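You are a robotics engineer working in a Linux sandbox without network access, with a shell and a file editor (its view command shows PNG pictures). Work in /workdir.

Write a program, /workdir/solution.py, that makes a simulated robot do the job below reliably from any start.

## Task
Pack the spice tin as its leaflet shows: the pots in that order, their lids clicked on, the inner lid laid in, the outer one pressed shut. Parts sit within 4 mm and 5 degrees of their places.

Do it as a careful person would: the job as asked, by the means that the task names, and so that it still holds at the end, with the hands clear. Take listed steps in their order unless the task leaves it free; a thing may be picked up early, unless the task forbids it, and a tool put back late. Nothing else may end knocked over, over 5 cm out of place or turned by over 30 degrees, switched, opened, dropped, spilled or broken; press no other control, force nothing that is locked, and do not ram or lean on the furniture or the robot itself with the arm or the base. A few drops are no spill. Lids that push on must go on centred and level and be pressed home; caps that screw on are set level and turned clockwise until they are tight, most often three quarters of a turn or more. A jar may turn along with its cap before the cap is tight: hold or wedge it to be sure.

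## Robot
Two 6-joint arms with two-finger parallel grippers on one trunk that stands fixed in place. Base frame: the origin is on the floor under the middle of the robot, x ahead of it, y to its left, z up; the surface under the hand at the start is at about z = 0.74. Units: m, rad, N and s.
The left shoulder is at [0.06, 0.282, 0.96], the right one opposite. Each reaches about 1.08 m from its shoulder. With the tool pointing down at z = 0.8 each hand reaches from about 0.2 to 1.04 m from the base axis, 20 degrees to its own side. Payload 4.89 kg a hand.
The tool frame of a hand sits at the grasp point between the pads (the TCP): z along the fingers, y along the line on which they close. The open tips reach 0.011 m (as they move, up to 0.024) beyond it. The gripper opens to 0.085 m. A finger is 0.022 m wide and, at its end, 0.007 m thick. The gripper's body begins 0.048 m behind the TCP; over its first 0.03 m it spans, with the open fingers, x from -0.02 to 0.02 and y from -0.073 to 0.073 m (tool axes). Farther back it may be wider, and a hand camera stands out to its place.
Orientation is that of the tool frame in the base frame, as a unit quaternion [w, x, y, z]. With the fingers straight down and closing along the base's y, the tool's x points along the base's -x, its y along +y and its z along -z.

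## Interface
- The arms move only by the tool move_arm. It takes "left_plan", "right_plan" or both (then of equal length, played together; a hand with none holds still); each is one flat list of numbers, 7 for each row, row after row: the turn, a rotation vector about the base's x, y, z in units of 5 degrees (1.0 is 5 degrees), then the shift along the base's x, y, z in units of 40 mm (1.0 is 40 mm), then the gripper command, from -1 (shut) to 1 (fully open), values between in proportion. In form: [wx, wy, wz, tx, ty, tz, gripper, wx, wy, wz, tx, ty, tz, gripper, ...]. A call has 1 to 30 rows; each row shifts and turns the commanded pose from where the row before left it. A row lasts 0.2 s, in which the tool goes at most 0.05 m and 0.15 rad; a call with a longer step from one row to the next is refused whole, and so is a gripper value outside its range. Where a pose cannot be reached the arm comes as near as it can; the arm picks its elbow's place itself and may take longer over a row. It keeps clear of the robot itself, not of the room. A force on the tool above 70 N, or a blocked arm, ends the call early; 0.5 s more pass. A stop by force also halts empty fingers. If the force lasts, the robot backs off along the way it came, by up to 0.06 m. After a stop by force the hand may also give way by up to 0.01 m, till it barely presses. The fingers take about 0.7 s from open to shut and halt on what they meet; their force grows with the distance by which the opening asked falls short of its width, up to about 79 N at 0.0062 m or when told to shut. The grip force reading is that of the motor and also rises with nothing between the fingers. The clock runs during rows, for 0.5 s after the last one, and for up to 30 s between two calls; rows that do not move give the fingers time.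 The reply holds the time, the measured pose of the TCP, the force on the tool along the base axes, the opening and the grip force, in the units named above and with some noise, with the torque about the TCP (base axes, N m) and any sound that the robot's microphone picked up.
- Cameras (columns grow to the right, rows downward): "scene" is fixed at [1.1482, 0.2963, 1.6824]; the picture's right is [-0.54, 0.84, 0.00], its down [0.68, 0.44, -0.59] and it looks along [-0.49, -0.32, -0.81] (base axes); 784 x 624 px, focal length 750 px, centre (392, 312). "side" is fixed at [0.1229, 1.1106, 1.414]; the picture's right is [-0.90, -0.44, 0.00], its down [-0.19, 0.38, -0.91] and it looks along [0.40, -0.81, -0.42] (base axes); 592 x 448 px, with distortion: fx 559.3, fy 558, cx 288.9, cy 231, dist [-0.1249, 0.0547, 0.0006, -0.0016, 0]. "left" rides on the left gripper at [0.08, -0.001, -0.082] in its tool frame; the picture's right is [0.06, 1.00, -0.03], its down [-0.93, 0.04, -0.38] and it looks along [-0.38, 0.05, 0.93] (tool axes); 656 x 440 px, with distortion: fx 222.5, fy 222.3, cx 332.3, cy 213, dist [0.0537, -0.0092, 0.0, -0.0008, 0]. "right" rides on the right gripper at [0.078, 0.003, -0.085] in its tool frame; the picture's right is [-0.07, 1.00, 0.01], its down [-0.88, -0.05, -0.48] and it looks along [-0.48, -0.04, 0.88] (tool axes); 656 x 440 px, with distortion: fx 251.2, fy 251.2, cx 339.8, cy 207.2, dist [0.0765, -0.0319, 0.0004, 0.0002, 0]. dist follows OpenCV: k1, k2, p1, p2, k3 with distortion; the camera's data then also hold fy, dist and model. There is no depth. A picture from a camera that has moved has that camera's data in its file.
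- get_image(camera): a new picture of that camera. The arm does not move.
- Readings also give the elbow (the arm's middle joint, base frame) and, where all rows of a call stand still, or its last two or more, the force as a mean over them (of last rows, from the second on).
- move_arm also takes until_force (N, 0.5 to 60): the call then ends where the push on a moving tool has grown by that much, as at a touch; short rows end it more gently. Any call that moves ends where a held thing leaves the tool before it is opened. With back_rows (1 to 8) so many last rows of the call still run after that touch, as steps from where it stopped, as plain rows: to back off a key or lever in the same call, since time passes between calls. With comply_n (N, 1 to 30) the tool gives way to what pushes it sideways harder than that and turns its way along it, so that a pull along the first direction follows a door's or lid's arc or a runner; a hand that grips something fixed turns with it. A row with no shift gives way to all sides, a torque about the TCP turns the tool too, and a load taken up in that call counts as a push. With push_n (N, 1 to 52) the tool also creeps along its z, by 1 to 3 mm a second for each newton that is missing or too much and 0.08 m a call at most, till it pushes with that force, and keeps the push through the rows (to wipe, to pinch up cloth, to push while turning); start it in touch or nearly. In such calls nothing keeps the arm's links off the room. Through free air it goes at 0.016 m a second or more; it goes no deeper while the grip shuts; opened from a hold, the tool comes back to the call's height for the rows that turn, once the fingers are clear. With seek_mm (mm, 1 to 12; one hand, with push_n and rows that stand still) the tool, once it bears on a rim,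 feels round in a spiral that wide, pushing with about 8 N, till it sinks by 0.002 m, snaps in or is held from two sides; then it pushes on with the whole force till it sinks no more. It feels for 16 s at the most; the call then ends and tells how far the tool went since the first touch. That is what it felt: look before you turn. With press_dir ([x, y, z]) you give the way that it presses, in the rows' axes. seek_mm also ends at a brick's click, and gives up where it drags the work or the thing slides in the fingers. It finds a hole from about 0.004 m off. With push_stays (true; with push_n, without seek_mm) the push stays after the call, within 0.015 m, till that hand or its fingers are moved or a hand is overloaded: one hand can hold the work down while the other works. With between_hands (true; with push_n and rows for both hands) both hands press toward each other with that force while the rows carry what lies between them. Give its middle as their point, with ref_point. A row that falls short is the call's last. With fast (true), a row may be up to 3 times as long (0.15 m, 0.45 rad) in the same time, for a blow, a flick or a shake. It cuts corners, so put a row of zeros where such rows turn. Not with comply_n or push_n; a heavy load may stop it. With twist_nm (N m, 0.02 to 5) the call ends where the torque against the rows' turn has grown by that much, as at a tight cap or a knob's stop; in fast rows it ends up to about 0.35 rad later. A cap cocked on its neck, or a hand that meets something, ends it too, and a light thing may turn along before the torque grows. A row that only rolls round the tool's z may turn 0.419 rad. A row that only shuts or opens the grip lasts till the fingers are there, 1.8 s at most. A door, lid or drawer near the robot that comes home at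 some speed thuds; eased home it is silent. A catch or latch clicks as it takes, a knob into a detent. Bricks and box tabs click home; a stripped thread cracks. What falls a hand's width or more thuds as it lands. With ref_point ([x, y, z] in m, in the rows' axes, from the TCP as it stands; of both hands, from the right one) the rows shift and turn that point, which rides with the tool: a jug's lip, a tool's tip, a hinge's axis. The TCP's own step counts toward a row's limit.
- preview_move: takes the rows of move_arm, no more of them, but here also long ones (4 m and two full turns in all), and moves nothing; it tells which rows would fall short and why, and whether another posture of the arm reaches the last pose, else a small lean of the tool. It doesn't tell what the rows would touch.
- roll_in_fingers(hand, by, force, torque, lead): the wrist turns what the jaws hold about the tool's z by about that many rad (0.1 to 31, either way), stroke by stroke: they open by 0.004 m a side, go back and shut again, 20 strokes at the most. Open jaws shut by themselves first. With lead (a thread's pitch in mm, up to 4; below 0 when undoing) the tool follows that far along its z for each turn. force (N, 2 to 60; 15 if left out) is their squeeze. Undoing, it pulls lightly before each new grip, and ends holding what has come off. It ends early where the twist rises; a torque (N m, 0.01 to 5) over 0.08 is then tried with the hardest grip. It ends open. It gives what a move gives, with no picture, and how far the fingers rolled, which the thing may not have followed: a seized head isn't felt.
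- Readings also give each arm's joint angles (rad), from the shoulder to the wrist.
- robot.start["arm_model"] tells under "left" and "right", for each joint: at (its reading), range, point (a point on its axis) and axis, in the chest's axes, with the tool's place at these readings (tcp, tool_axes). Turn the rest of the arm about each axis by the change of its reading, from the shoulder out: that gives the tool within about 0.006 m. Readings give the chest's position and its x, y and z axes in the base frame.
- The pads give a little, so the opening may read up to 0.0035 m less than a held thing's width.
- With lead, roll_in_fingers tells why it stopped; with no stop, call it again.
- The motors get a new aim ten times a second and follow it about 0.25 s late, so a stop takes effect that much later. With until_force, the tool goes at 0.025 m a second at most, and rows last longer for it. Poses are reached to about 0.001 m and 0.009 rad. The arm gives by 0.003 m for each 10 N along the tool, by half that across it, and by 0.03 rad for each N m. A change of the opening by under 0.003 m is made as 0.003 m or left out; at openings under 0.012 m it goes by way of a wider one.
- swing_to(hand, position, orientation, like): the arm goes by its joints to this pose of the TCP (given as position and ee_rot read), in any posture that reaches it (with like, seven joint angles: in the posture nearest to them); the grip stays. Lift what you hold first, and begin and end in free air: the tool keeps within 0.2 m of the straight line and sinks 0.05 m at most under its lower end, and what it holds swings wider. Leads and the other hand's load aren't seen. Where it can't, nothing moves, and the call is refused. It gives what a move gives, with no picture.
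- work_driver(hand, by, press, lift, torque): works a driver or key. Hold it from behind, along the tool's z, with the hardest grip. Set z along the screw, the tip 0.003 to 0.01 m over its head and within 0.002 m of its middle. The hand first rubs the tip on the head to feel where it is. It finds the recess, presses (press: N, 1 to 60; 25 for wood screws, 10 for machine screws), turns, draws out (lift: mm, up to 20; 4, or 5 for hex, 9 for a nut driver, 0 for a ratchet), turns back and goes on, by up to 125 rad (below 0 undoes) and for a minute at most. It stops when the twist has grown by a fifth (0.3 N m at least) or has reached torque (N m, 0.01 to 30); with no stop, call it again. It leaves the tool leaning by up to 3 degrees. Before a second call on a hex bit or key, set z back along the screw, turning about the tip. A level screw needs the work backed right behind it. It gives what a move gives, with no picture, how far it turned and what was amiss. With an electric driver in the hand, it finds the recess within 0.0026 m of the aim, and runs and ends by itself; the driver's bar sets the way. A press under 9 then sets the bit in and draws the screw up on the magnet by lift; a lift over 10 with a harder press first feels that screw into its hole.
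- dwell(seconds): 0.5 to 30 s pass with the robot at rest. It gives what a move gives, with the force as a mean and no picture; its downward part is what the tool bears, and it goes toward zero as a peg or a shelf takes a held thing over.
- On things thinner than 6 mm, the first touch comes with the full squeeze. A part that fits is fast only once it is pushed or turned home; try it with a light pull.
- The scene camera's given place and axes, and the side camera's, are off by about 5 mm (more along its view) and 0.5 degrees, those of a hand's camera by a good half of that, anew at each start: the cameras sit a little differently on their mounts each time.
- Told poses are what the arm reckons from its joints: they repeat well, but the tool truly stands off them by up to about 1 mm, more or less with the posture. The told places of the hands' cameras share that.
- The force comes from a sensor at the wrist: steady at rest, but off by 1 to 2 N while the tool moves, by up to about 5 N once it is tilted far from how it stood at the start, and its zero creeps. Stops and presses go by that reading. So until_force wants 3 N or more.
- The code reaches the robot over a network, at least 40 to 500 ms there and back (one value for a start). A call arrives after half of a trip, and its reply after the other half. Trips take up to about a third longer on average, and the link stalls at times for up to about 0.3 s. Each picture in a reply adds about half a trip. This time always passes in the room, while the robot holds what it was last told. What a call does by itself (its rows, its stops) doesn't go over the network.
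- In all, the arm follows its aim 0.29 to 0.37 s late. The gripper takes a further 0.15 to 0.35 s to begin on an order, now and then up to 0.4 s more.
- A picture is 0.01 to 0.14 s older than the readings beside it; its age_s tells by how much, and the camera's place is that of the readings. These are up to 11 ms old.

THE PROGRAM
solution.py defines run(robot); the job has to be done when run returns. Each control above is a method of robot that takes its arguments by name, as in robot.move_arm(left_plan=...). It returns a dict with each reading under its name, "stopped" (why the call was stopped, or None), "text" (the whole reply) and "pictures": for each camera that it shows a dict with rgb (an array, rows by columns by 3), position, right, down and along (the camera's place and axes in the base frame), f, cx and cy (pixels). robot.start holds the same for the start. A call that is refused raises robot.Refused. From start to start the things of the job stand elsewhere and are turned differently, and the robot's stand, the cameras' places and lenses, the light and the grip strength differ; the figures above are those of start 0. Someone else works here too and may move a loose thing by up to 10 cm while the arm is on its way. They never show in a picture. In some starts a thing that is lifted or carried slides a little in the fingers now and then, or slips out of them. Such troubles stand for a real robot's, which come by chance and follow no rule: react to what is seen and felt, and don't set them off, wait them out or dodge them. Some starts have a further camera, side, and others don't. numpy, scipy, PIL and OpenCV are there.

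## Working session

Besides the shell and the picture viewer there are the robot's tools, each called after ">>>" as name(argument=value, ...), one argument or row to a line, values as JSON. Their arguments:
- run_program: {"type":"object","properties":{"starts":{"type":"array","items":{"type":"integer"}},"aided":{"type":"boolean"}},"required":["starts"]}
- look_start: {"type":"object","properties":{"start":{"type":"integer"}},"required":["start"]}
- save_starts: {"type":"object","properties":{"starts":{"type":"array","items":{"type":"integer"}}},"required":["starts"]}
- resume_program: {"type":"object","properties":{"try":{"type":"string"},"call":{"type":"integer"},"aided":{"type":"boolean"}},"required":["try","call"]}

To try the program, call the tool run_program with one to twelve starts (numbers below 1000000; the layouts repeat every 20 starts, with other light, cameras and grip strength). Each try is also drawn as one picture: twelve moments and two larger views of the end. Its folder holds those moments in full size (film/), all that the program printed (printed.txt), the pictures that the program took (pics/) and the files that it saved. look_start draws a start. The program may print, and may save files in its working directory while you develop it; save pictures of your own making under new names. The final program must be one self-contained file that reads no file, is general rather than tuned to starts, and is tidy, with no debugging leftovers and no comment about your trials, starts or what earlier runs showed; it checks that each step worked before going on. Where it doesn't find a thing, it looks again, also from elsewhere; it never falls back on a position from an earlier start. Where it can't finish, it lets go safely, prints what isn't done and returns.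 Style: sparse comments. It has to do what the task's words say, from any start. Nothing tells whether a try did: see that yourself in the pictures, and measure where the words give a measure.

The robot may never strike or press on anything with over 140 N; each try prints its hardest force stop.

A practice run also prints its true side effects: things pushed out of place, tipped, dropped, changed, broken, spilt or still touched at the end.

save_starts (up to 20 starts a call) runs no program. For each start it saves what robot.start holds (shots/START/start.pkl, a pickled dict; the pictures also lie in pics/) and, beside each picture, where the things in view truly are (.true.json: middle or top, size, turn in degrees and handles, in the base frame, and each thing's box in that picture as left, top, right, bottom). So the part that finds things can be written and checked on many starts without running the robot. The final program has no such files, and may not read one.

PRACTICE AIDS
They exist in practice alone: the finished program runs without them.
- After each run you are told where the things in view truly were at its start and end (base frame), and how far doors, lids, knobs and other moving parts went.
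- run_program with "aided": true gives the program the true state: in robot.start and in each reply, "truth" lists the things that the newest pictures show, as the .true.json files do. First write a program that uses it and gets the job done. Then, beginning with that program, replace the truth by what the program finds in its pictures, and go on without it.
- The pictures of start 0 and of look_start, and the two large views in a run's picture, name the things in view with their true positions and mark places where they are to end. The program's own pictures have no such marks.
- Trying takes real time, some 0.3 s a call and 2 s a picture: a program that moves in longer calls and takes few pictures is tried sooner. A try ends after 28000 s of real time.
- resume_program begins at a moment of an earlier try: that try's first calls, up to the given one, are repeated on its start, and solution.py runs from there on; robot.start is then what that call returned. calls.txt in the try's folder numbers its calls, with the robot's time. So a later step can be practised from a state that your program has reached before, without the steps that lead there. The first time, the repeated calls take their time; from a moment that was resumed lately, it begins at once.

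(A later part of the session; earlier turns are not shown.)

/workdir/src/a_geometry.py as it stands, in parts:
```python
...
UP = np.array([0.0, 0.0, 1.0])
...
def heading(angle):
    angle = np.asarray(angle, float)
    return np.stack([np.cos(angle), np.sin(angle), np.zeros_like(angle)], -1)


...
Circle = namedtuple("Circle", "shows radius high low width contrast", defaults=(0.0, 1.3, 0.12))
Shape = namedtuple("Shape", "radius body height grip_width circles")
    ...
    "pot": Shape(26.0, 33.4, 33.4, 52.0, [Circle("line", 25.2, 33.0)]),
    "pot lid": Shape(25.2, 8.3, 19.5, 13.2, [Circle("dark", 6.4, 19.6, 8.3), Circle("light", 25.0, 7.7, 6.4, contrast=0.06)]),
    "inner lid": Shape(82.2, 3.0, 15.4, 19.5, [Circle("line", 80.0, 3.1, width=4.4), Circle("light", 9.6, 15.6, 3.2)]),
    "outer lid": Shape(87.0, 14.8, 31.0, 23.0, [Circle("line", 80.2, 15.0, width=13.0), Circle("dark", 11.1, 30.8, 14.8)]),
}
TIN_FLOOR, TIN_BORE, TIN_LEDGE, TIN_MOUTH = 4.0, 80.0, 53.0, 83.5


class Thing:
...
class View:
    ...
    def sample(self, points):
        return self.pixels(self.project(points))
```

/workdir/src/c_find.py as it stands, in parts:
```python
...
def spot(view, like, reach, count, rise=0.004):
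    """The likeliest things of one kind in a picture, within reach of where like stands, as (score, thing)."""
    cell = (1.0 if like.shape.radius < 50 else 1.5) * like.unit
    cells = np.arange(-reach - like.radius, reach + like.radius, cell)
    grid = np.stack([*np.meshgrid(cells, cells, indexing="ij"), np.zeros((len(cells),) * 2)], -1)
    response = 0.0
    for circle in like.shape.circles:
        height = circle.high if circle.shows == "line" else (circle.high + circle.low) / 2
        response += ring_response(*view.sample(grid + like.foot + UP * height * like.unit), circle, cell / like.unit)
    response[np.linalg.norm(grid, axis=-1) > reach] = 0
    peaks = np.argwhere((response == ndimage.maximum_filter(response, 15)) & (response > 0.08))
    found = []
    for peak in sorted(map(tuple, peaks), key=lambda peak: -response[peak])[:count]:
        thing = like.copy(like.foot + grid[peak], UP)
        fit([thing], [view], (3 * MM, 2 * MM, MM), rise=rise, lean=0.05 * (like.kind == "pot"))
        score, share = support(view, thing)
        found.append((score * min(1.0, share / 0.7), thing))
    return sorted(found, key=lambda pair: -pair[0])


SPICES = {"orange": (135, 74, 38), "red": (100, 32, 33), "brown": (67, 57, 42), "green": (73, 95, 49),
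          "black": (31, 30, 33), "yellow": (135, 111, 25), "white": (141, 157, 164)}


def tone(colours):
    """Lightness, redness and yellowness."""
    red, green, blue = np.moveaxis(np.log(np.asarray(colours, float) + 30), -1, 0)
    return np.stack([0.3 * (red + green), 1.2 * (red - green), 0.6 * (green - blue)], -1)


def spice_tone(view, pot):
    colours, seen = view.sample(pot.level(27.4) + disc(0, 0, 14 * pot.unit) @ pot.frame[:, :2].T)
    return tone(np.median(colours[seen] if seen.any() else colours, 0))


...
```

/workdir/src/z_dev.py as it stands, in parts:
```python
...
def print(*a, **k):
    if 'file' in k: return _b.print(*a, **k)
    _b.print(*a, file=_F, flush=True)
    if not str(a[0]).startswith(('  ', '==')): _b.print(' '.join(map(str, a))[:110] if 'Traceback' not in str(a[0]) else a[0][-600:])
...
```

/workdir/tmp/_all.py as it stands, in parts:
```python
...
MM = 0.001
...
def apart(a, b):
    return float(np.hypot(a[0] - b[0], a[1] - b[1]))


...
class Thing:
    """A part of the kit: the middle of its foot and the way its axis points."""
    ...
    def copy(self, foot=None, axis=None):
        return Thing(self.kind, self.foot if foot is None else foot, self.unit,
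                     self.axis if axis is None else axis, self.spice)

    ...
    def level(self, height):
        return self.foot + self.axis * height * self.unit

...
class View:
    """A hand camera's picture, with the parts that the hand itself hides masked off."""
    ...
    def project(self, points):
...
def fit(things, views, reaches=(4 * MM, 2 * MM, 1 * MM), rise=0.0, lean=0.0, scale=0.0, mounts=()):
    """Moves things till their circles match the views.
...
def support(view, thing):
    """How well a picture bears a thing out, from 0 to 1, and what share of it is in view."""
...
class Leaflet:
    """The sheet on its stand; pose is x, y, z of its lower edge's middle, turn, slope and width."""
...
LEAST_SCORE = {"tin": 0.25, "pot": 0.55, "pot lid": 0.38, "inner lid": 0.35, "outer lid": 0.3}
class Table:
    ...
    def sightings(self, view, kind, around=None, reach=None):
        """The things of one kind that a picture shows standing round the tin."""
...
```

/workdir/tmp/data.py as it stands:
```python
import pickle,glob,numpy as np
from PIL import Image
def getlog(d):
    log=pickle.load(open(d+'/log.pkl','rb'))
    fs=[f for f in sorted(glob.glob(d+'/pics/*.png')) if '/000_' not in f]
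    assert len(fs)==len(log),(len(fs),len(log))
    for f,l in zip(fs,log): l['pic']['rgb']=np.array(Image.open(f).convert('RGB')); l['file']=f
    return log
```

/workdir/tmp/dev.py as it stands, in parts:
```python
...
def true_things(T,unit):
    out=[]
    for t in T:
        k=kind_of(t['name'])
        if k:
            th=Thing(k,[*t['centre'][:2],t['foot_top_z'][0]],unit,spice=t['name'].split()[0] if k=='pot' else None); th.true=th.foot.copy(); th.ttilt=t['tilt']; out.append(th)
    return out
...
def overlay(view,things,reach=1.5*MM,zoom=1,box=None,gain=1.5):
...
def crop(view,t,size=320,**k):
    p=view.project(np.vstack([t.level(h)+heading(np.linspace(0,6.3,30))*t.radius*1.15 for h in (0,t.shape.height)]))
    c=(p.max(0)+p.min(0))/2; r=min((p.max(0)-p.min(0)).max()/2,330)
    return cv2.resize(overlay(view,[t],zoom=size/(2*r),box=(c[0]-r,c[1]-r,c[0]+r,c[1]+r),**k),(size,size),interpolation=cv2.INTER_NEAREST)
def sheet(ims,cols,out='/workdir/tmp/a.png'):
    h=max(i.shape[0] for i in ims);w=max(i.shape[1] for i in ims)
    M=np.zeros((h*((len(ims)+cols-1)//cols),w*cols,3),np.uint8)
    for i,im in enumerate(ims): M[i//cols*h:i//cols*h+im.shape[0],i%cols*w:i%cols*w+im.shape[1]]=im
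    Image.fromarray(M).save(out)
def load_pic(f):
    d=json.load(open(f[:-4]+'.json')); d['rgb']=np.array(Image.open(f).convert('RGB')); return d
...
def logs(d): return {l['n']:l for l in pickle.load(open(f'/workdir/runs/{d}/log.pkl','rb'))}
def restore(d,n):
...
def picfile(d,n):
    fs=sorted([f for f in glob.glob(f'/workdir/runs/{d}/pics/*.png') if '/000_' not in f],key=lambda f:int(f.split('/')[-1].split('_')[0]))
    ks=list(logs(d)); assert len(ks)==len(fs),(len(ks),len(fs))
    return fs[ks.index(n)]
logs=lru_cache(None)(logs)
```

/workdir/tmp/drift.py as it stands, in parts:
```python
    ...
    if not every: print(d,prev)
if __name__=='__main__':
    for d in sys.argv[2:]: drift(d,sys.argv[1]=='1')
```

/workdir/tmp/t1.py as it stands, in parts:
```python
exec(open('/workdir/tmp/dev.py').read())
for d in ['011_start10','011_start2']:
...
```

View /workdir/tmp/a.png

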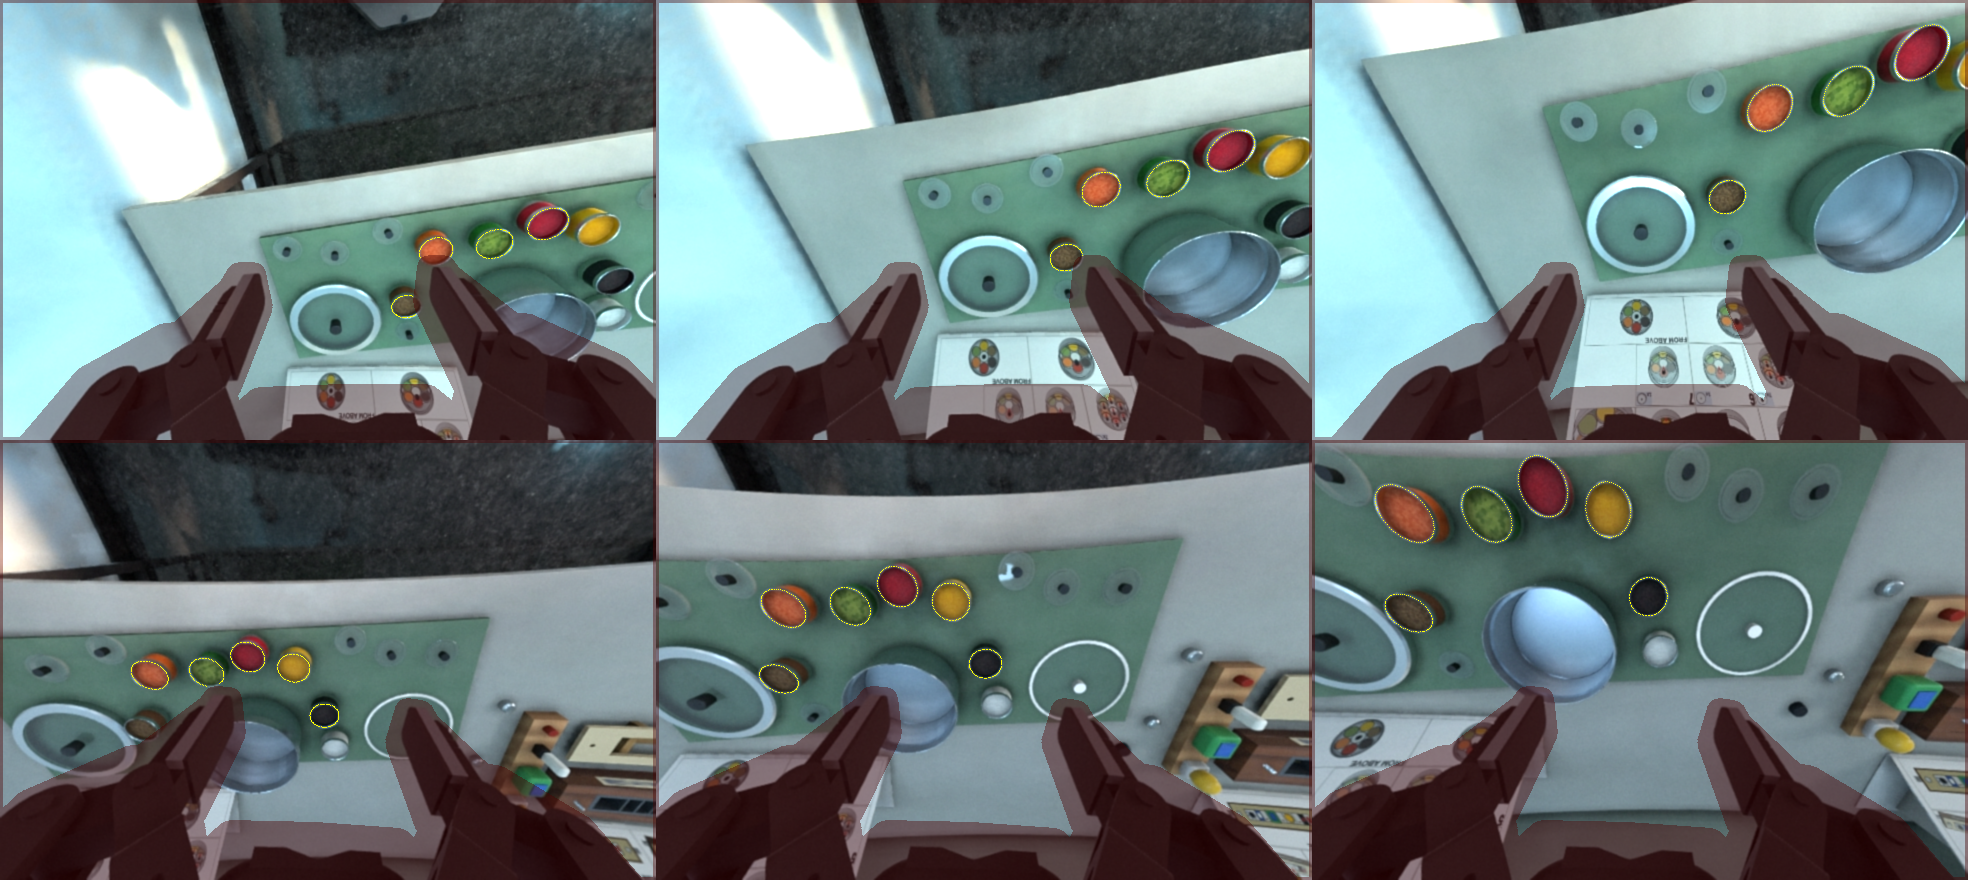

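```bash
cd /workdir && nproc; cat > tmp/det.py <<'E'
exec(open('/workdir/tmp/dev.py').read())
from multiprocessing import Pool
cv2.setNumThreads(1)
def final_view(d,n):
    # view with the final calibration and true scale
    ns=list(logs(d)); P,h,v,T=restore(d,n); st=logs(d)[ns[-1]]['state']
    h.mount.error,h.mount.calibrated=st['hands'][h.side]['error'],st['hands'][h.side]['cal']
    P.unit,P.mat=st['unit'],st['mat']; P.leaflet=Leaflet(st['leaflet'])
    if P.tin is None: P.tin=Thing(*st['tin'])
    return P,h,View(load_pic(picfile(d,n)),h.mount,logs(d)[n]['gap']),T
def job(a):
    d,n,kind=a
    P,h,v,T=final_view(d,n)
    if h.held: return [],[]
    tt=[t for t in true_things(T,P.unit) if t.kind==kind]
    LEAST_SCORE[kind]=0.15
    f=P.sightings(v,kind,None,max(0.2,v.place[2]-P.mat))
    out=[]
    for t in tt:
        if apart(t.foot,P.tin.foot)<0.08 and kind!='tin' or support(v,t)[1]<0.9 or apart(t.foot,v.tcp)>max(0.2,v.place[2]-P.mat)-0.01: continue
        m=[p for p in f if apart(p.top,t.top)<0.008+0.01*(t.ttilt>5)]
        out.append((d,n,t.spice,t.ttilt,round(np.linalg.norm(v.place-t.foot),2),round(float(m[0].score),2) if m else 0,crop(v,t,160,reach=MM) if 1 else None))
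    fp=[(d,n,round(float(p.score),2),crop(v,p,160)) for p in f if all(apart(p.foot,t.foot)>0.02 for t in tt)]
    return out,fp
if __name__=='__main__':
    kind=sys.argv[1]; ds=sys.argv[2:]
    R=Pool(8).map(job,[(d,n,kind) for d in ds for n in logs(d) if n<130 or kind!='pot'])
    pickle.dump(R,open('/workdir/tmp/det.pkl','wb'))
    A=[x for r in R for x in r[0]]; F=[x for r in R for x in r[1]]
    for name,sel in [('white',lambda x:x[2]=='white'),('tilted',lambda x:x[3]>5),('other',lambda x:x[2]!='white' and x[3]<=5)]:
        for far in (0,1):
            s=np.array([x[5] for x in A if sel(x) and (x[4]>0.35)==far])
            if len(s): print(name,'far' if far else 'near',len(s),np.percentile(s,[0,5,15,30,50,90]))
    print('false',sorted([x[2] for x in F])[-15:])
    A.sort(key=lambda x:x[5]); F.sort(key=lambda x:-x[2])
    ims=[]
    for x in A[:30]+F[:10]:
        im=x[-1].copy(); cv2.putText(im,x[0][9:]+' '+' '.join(map(str,x[1:2]+x[-3:-1])),(2,12),0,0.4,(255,255,0)); ims.append(im)
    sheet(ims,10)
E
export OMP_NUM_THREADS=1 OPENBLAS_NUM_THREADS=1; time python tmp/det.py pot 011_start{0,2,3,5,8,10}
```

```text
2
white near 34 [0.   0.   0.   0.   0.76 0.91]
white far 31 [0.   0.   0.   0.   0.46 0.83]
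tilted near 8 [0.31 0.31 0.31 0.37 0.57 0.85]
tilted far 6 [0.   0.09 0.26 0.36 0.46 0.59]
other near 207 [0.65 0.83 0.87 0.9  0.93 0.98]
other far 250 [0.63 0.79 0.88 0.91 0.94 0.98]
false [0.4, 0.41, 0.42, 0.44, 0.45, 0.45, 0.45, 0.46, 0.47, 0.48, 0.49, 0.49, 0.49, 0.51, 0.52]
real	0m21.740s
user	0m38.378s
sys	0m2.886s
```

View /workdir/tmp/a.png

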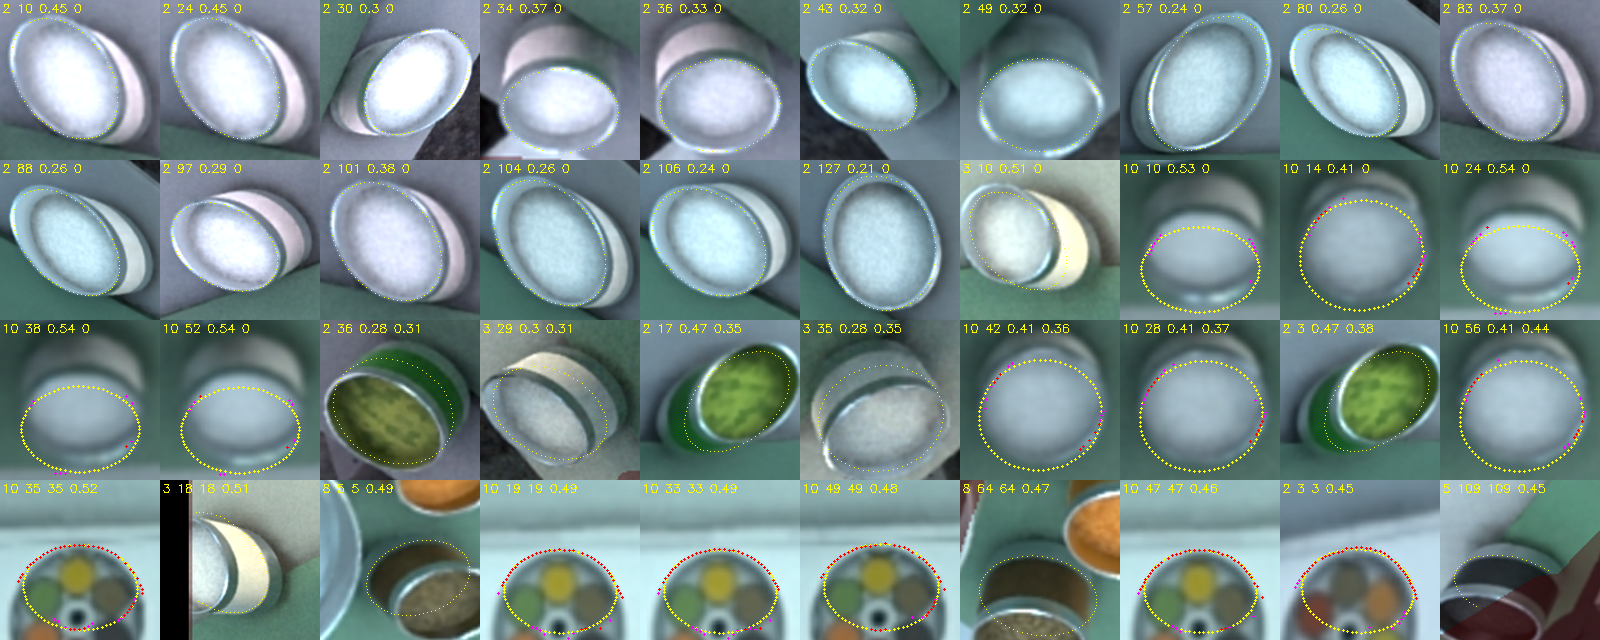

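```bash
cd /workdir && cat > tmp/t1.py <<'E'
exec(open('/workdir/tmp/dev.py').read())
ims=[]
for d in ['011_start0','011_start2','011_start3','011_start5','011_start8']:
    ns=[n for n,l in logs(d).items() if len(l['state']['fitted']) in (5,6) and l['state']['hands'][l['hand']]['held']]
    for n in ([ns[0],ns[-1]] if d=='011_start0' else ns[-1:]):
        P,h,v,T=restore(d,n)
        p=v.project(P.tin.level(40)[None])[0]
        ims.append(overlay(v,[],zoom=2.2,box=(p[0]-125,p[1]-110,p[0]+125,p[1]+100),gain=1.3))
sheet(ims,3)
E
python tmp/t1.py
```

```text
(no output)
```

View /workdir/tmp/a.png

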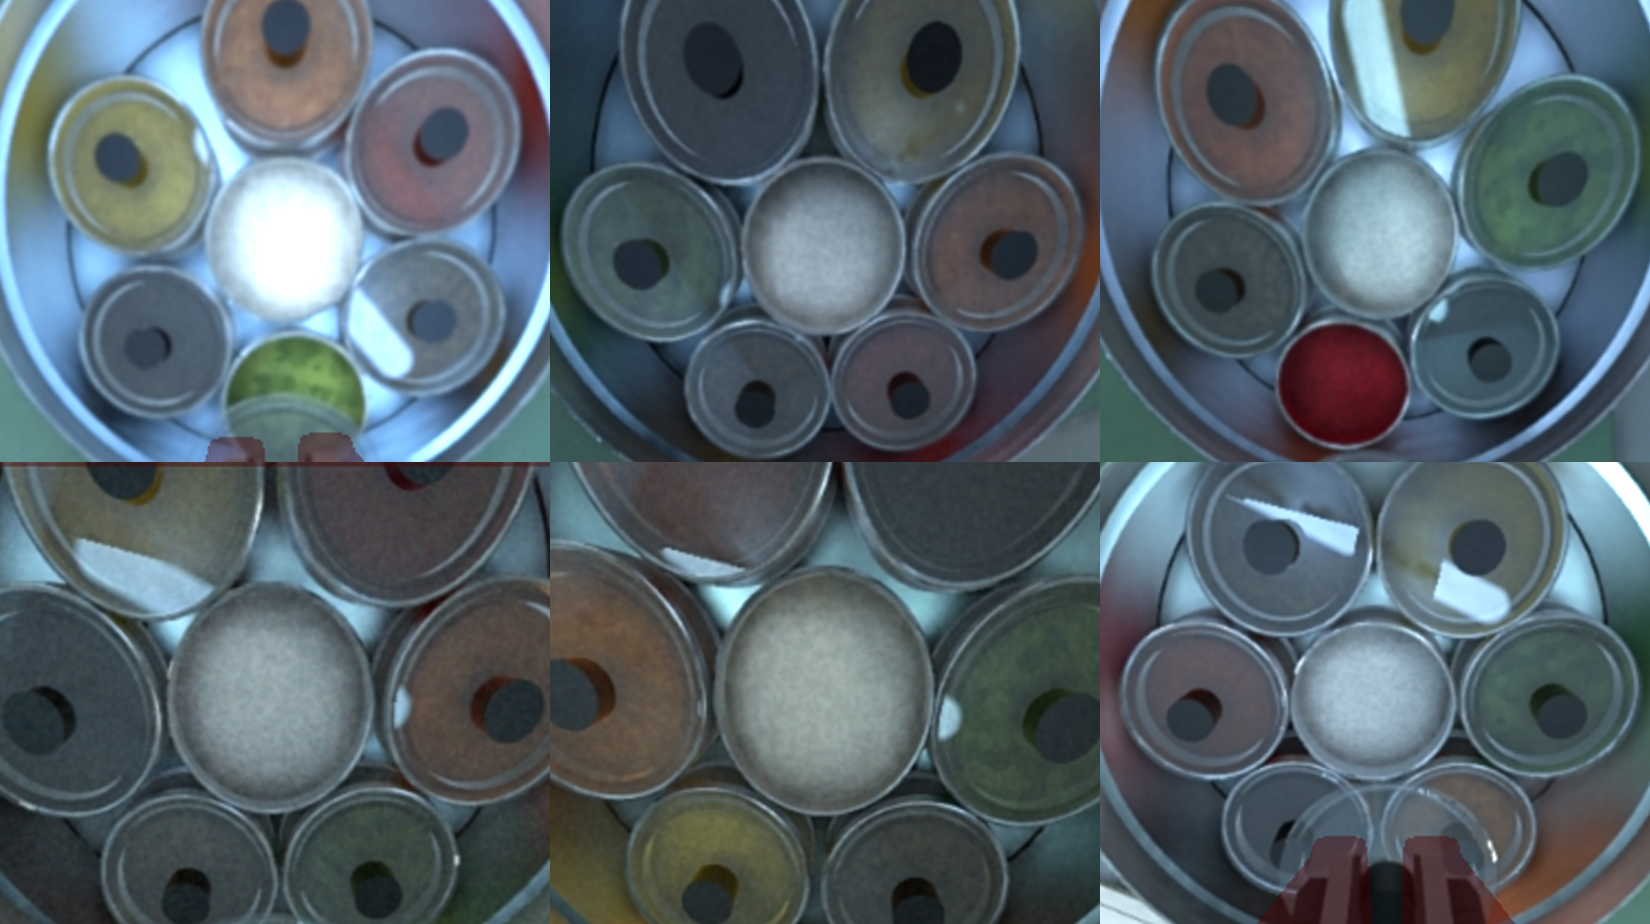

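```bash
cd /workdir && python - <<'E'
import re
def sub(f,a,b):
    s=open(f).read(); assert s.count(a)==1,(f,a,s.count(a)); open(f,'w').write(s.replace(a,b))
sub('src/a_geometry.py','''    "pot lid": Shape(25.2, 8.3, 19.5, 13.2, [Circle("dark", 6.4, 19.6, 8.3), Circle("light", 25.0, 7.7, 6.4, contrast=0.06)]),
    "inner lid": Shape(82.2, 3.0, 15.4, 19.5, [Circle("line", 80.0, 3.1, width=4.4), Circle("light", 9.6, 15.6, 3.2)]),
    "outer lid": Shape(87.0, 14.8, 31.0, 23.0, [Circle("line", 80.2, 15.0, width=13.0), Circle("dark", 11.1, 30.8, 14.8)]),
''','''    "pot lid": Shape(25.2, 8.3, 19.5, 13.2, [Circle("dark", 6.4, 19.6, 8.3),
                                             Circle("light", 25.0, 7.7, 6.4, contrast=0.06)]),
    "capped pot": Shape(26.0, 36.3, 47.5, 13.2, [Circle("line", 25.2, 33.0), Circle("dark", 6.4, 47.6, 36.3)]),
    "inner lid": Shape(82.2, 3.0, 15.4, 19.5, [Circle("line", 80.0, 3.1, width=4.4), Circle("light", 9.6, 15.6, 3.2)]),
    "outer lid": Shape(87.0, 14.8, 31.0, 23.0, [Circle("line", 80.2, 15.0, width=13.0),
                                                Circle("dark", 11.1, 30.8, 14.8)]),
''')
sub('src/c_find.py','''        thing = like.copy(like.foot + grid[peak], UP)
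        fit([thing], [view], (3 * MM, 2 * MM, MM), rise=rise, lean=0.05 * (like.kind == "pot"))
        score, share = support(view, thing)
        found.append((score * min(1.0, share / 0.7), thing))
    return sorted(found, key=lambda pair: -pair[0])
''','''        thing = like.copy(like.foot + grid[peak], UP)
        fit([thing], [view], (3 * MM, 2 * MM, MM), rise=rise, lean=0.05 * (like.kind == "pot"))
        score = rating(view, thing)
        if rise and like.kind == "pot" and 0.2 < score < 0.8:
            tilted = thing.copy()
            fit([tilted], [view], np.array([7, 6, 5, 3, 2, 1]) * MM, rise=0.01, lean=0.2)
            if tilted.tilt < 35 and abs(tilted.foot[2] - like.foot[2]) < 0.025 and rating(view, tilted) > score + 0.1:
                thing, score = tilted, rating(view, tilted) - 0.1
        found.append((score, thing))
    return sorted(found, key=lambda pair: -pair[0])


def rating(view, thing):
    """The support, less for what is partly hidden and more for salt, against which a rim hardly shows."""
    score, share = support(view, thing)
    if thing.kind == "pot":
        lightness, redness, yellowness = spice_tone(view, thing)
        around = view.sample(thing.top + 1.4 * thing.radius * heading(np.linspace(0, 6, 24)))[0]
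        score += 0.2 * (np.hypot(redness, yellowness) < 0.22 and lightness > np.percentile(tone(around)[:, 0], 70) + 0.12)
    return score * min(1.0, share / 0.7)
''')
E
sed -i 's/<0.008+0.01\*(t.ttilt>5)/<0.018/' tmp/det.py; sed -i 's/Pool(8)/Pool(2)/' tmp/det.py
export OMP_NUM_THREADS=1 OPENBLAS_NUM_THREADS=1; time python tmp/det.py pot 011_start{0,2,3,5,8,10}
```

```text
white near 34 [0.   0.   0.7  0.85 0.96 1.11]
white far 31 [0.   0.   0.2  0.56 0.67 1.03]
tilted near 8 [0.31 0.32 0.37 0.78 0.8  0.87]
tilted far 6 [0.   0.16 0.49 0.71 0.79 0.84]
other near 207 [0.65 0.83 0.87 0.9  0.93 0.98]
other far 250 [0.63 0.79 0.88 0.91 0.94 0.98]
false [0.44, 0.45, 0.45, 0.45, 0.45, 0.46, 0.47, 0.48, 0.48, 0.49, 0.49, 0.49, 0.51, 0.52, 0.64]
real	0m21.772s
user	0m38.180s
sys	0m1.963s
```

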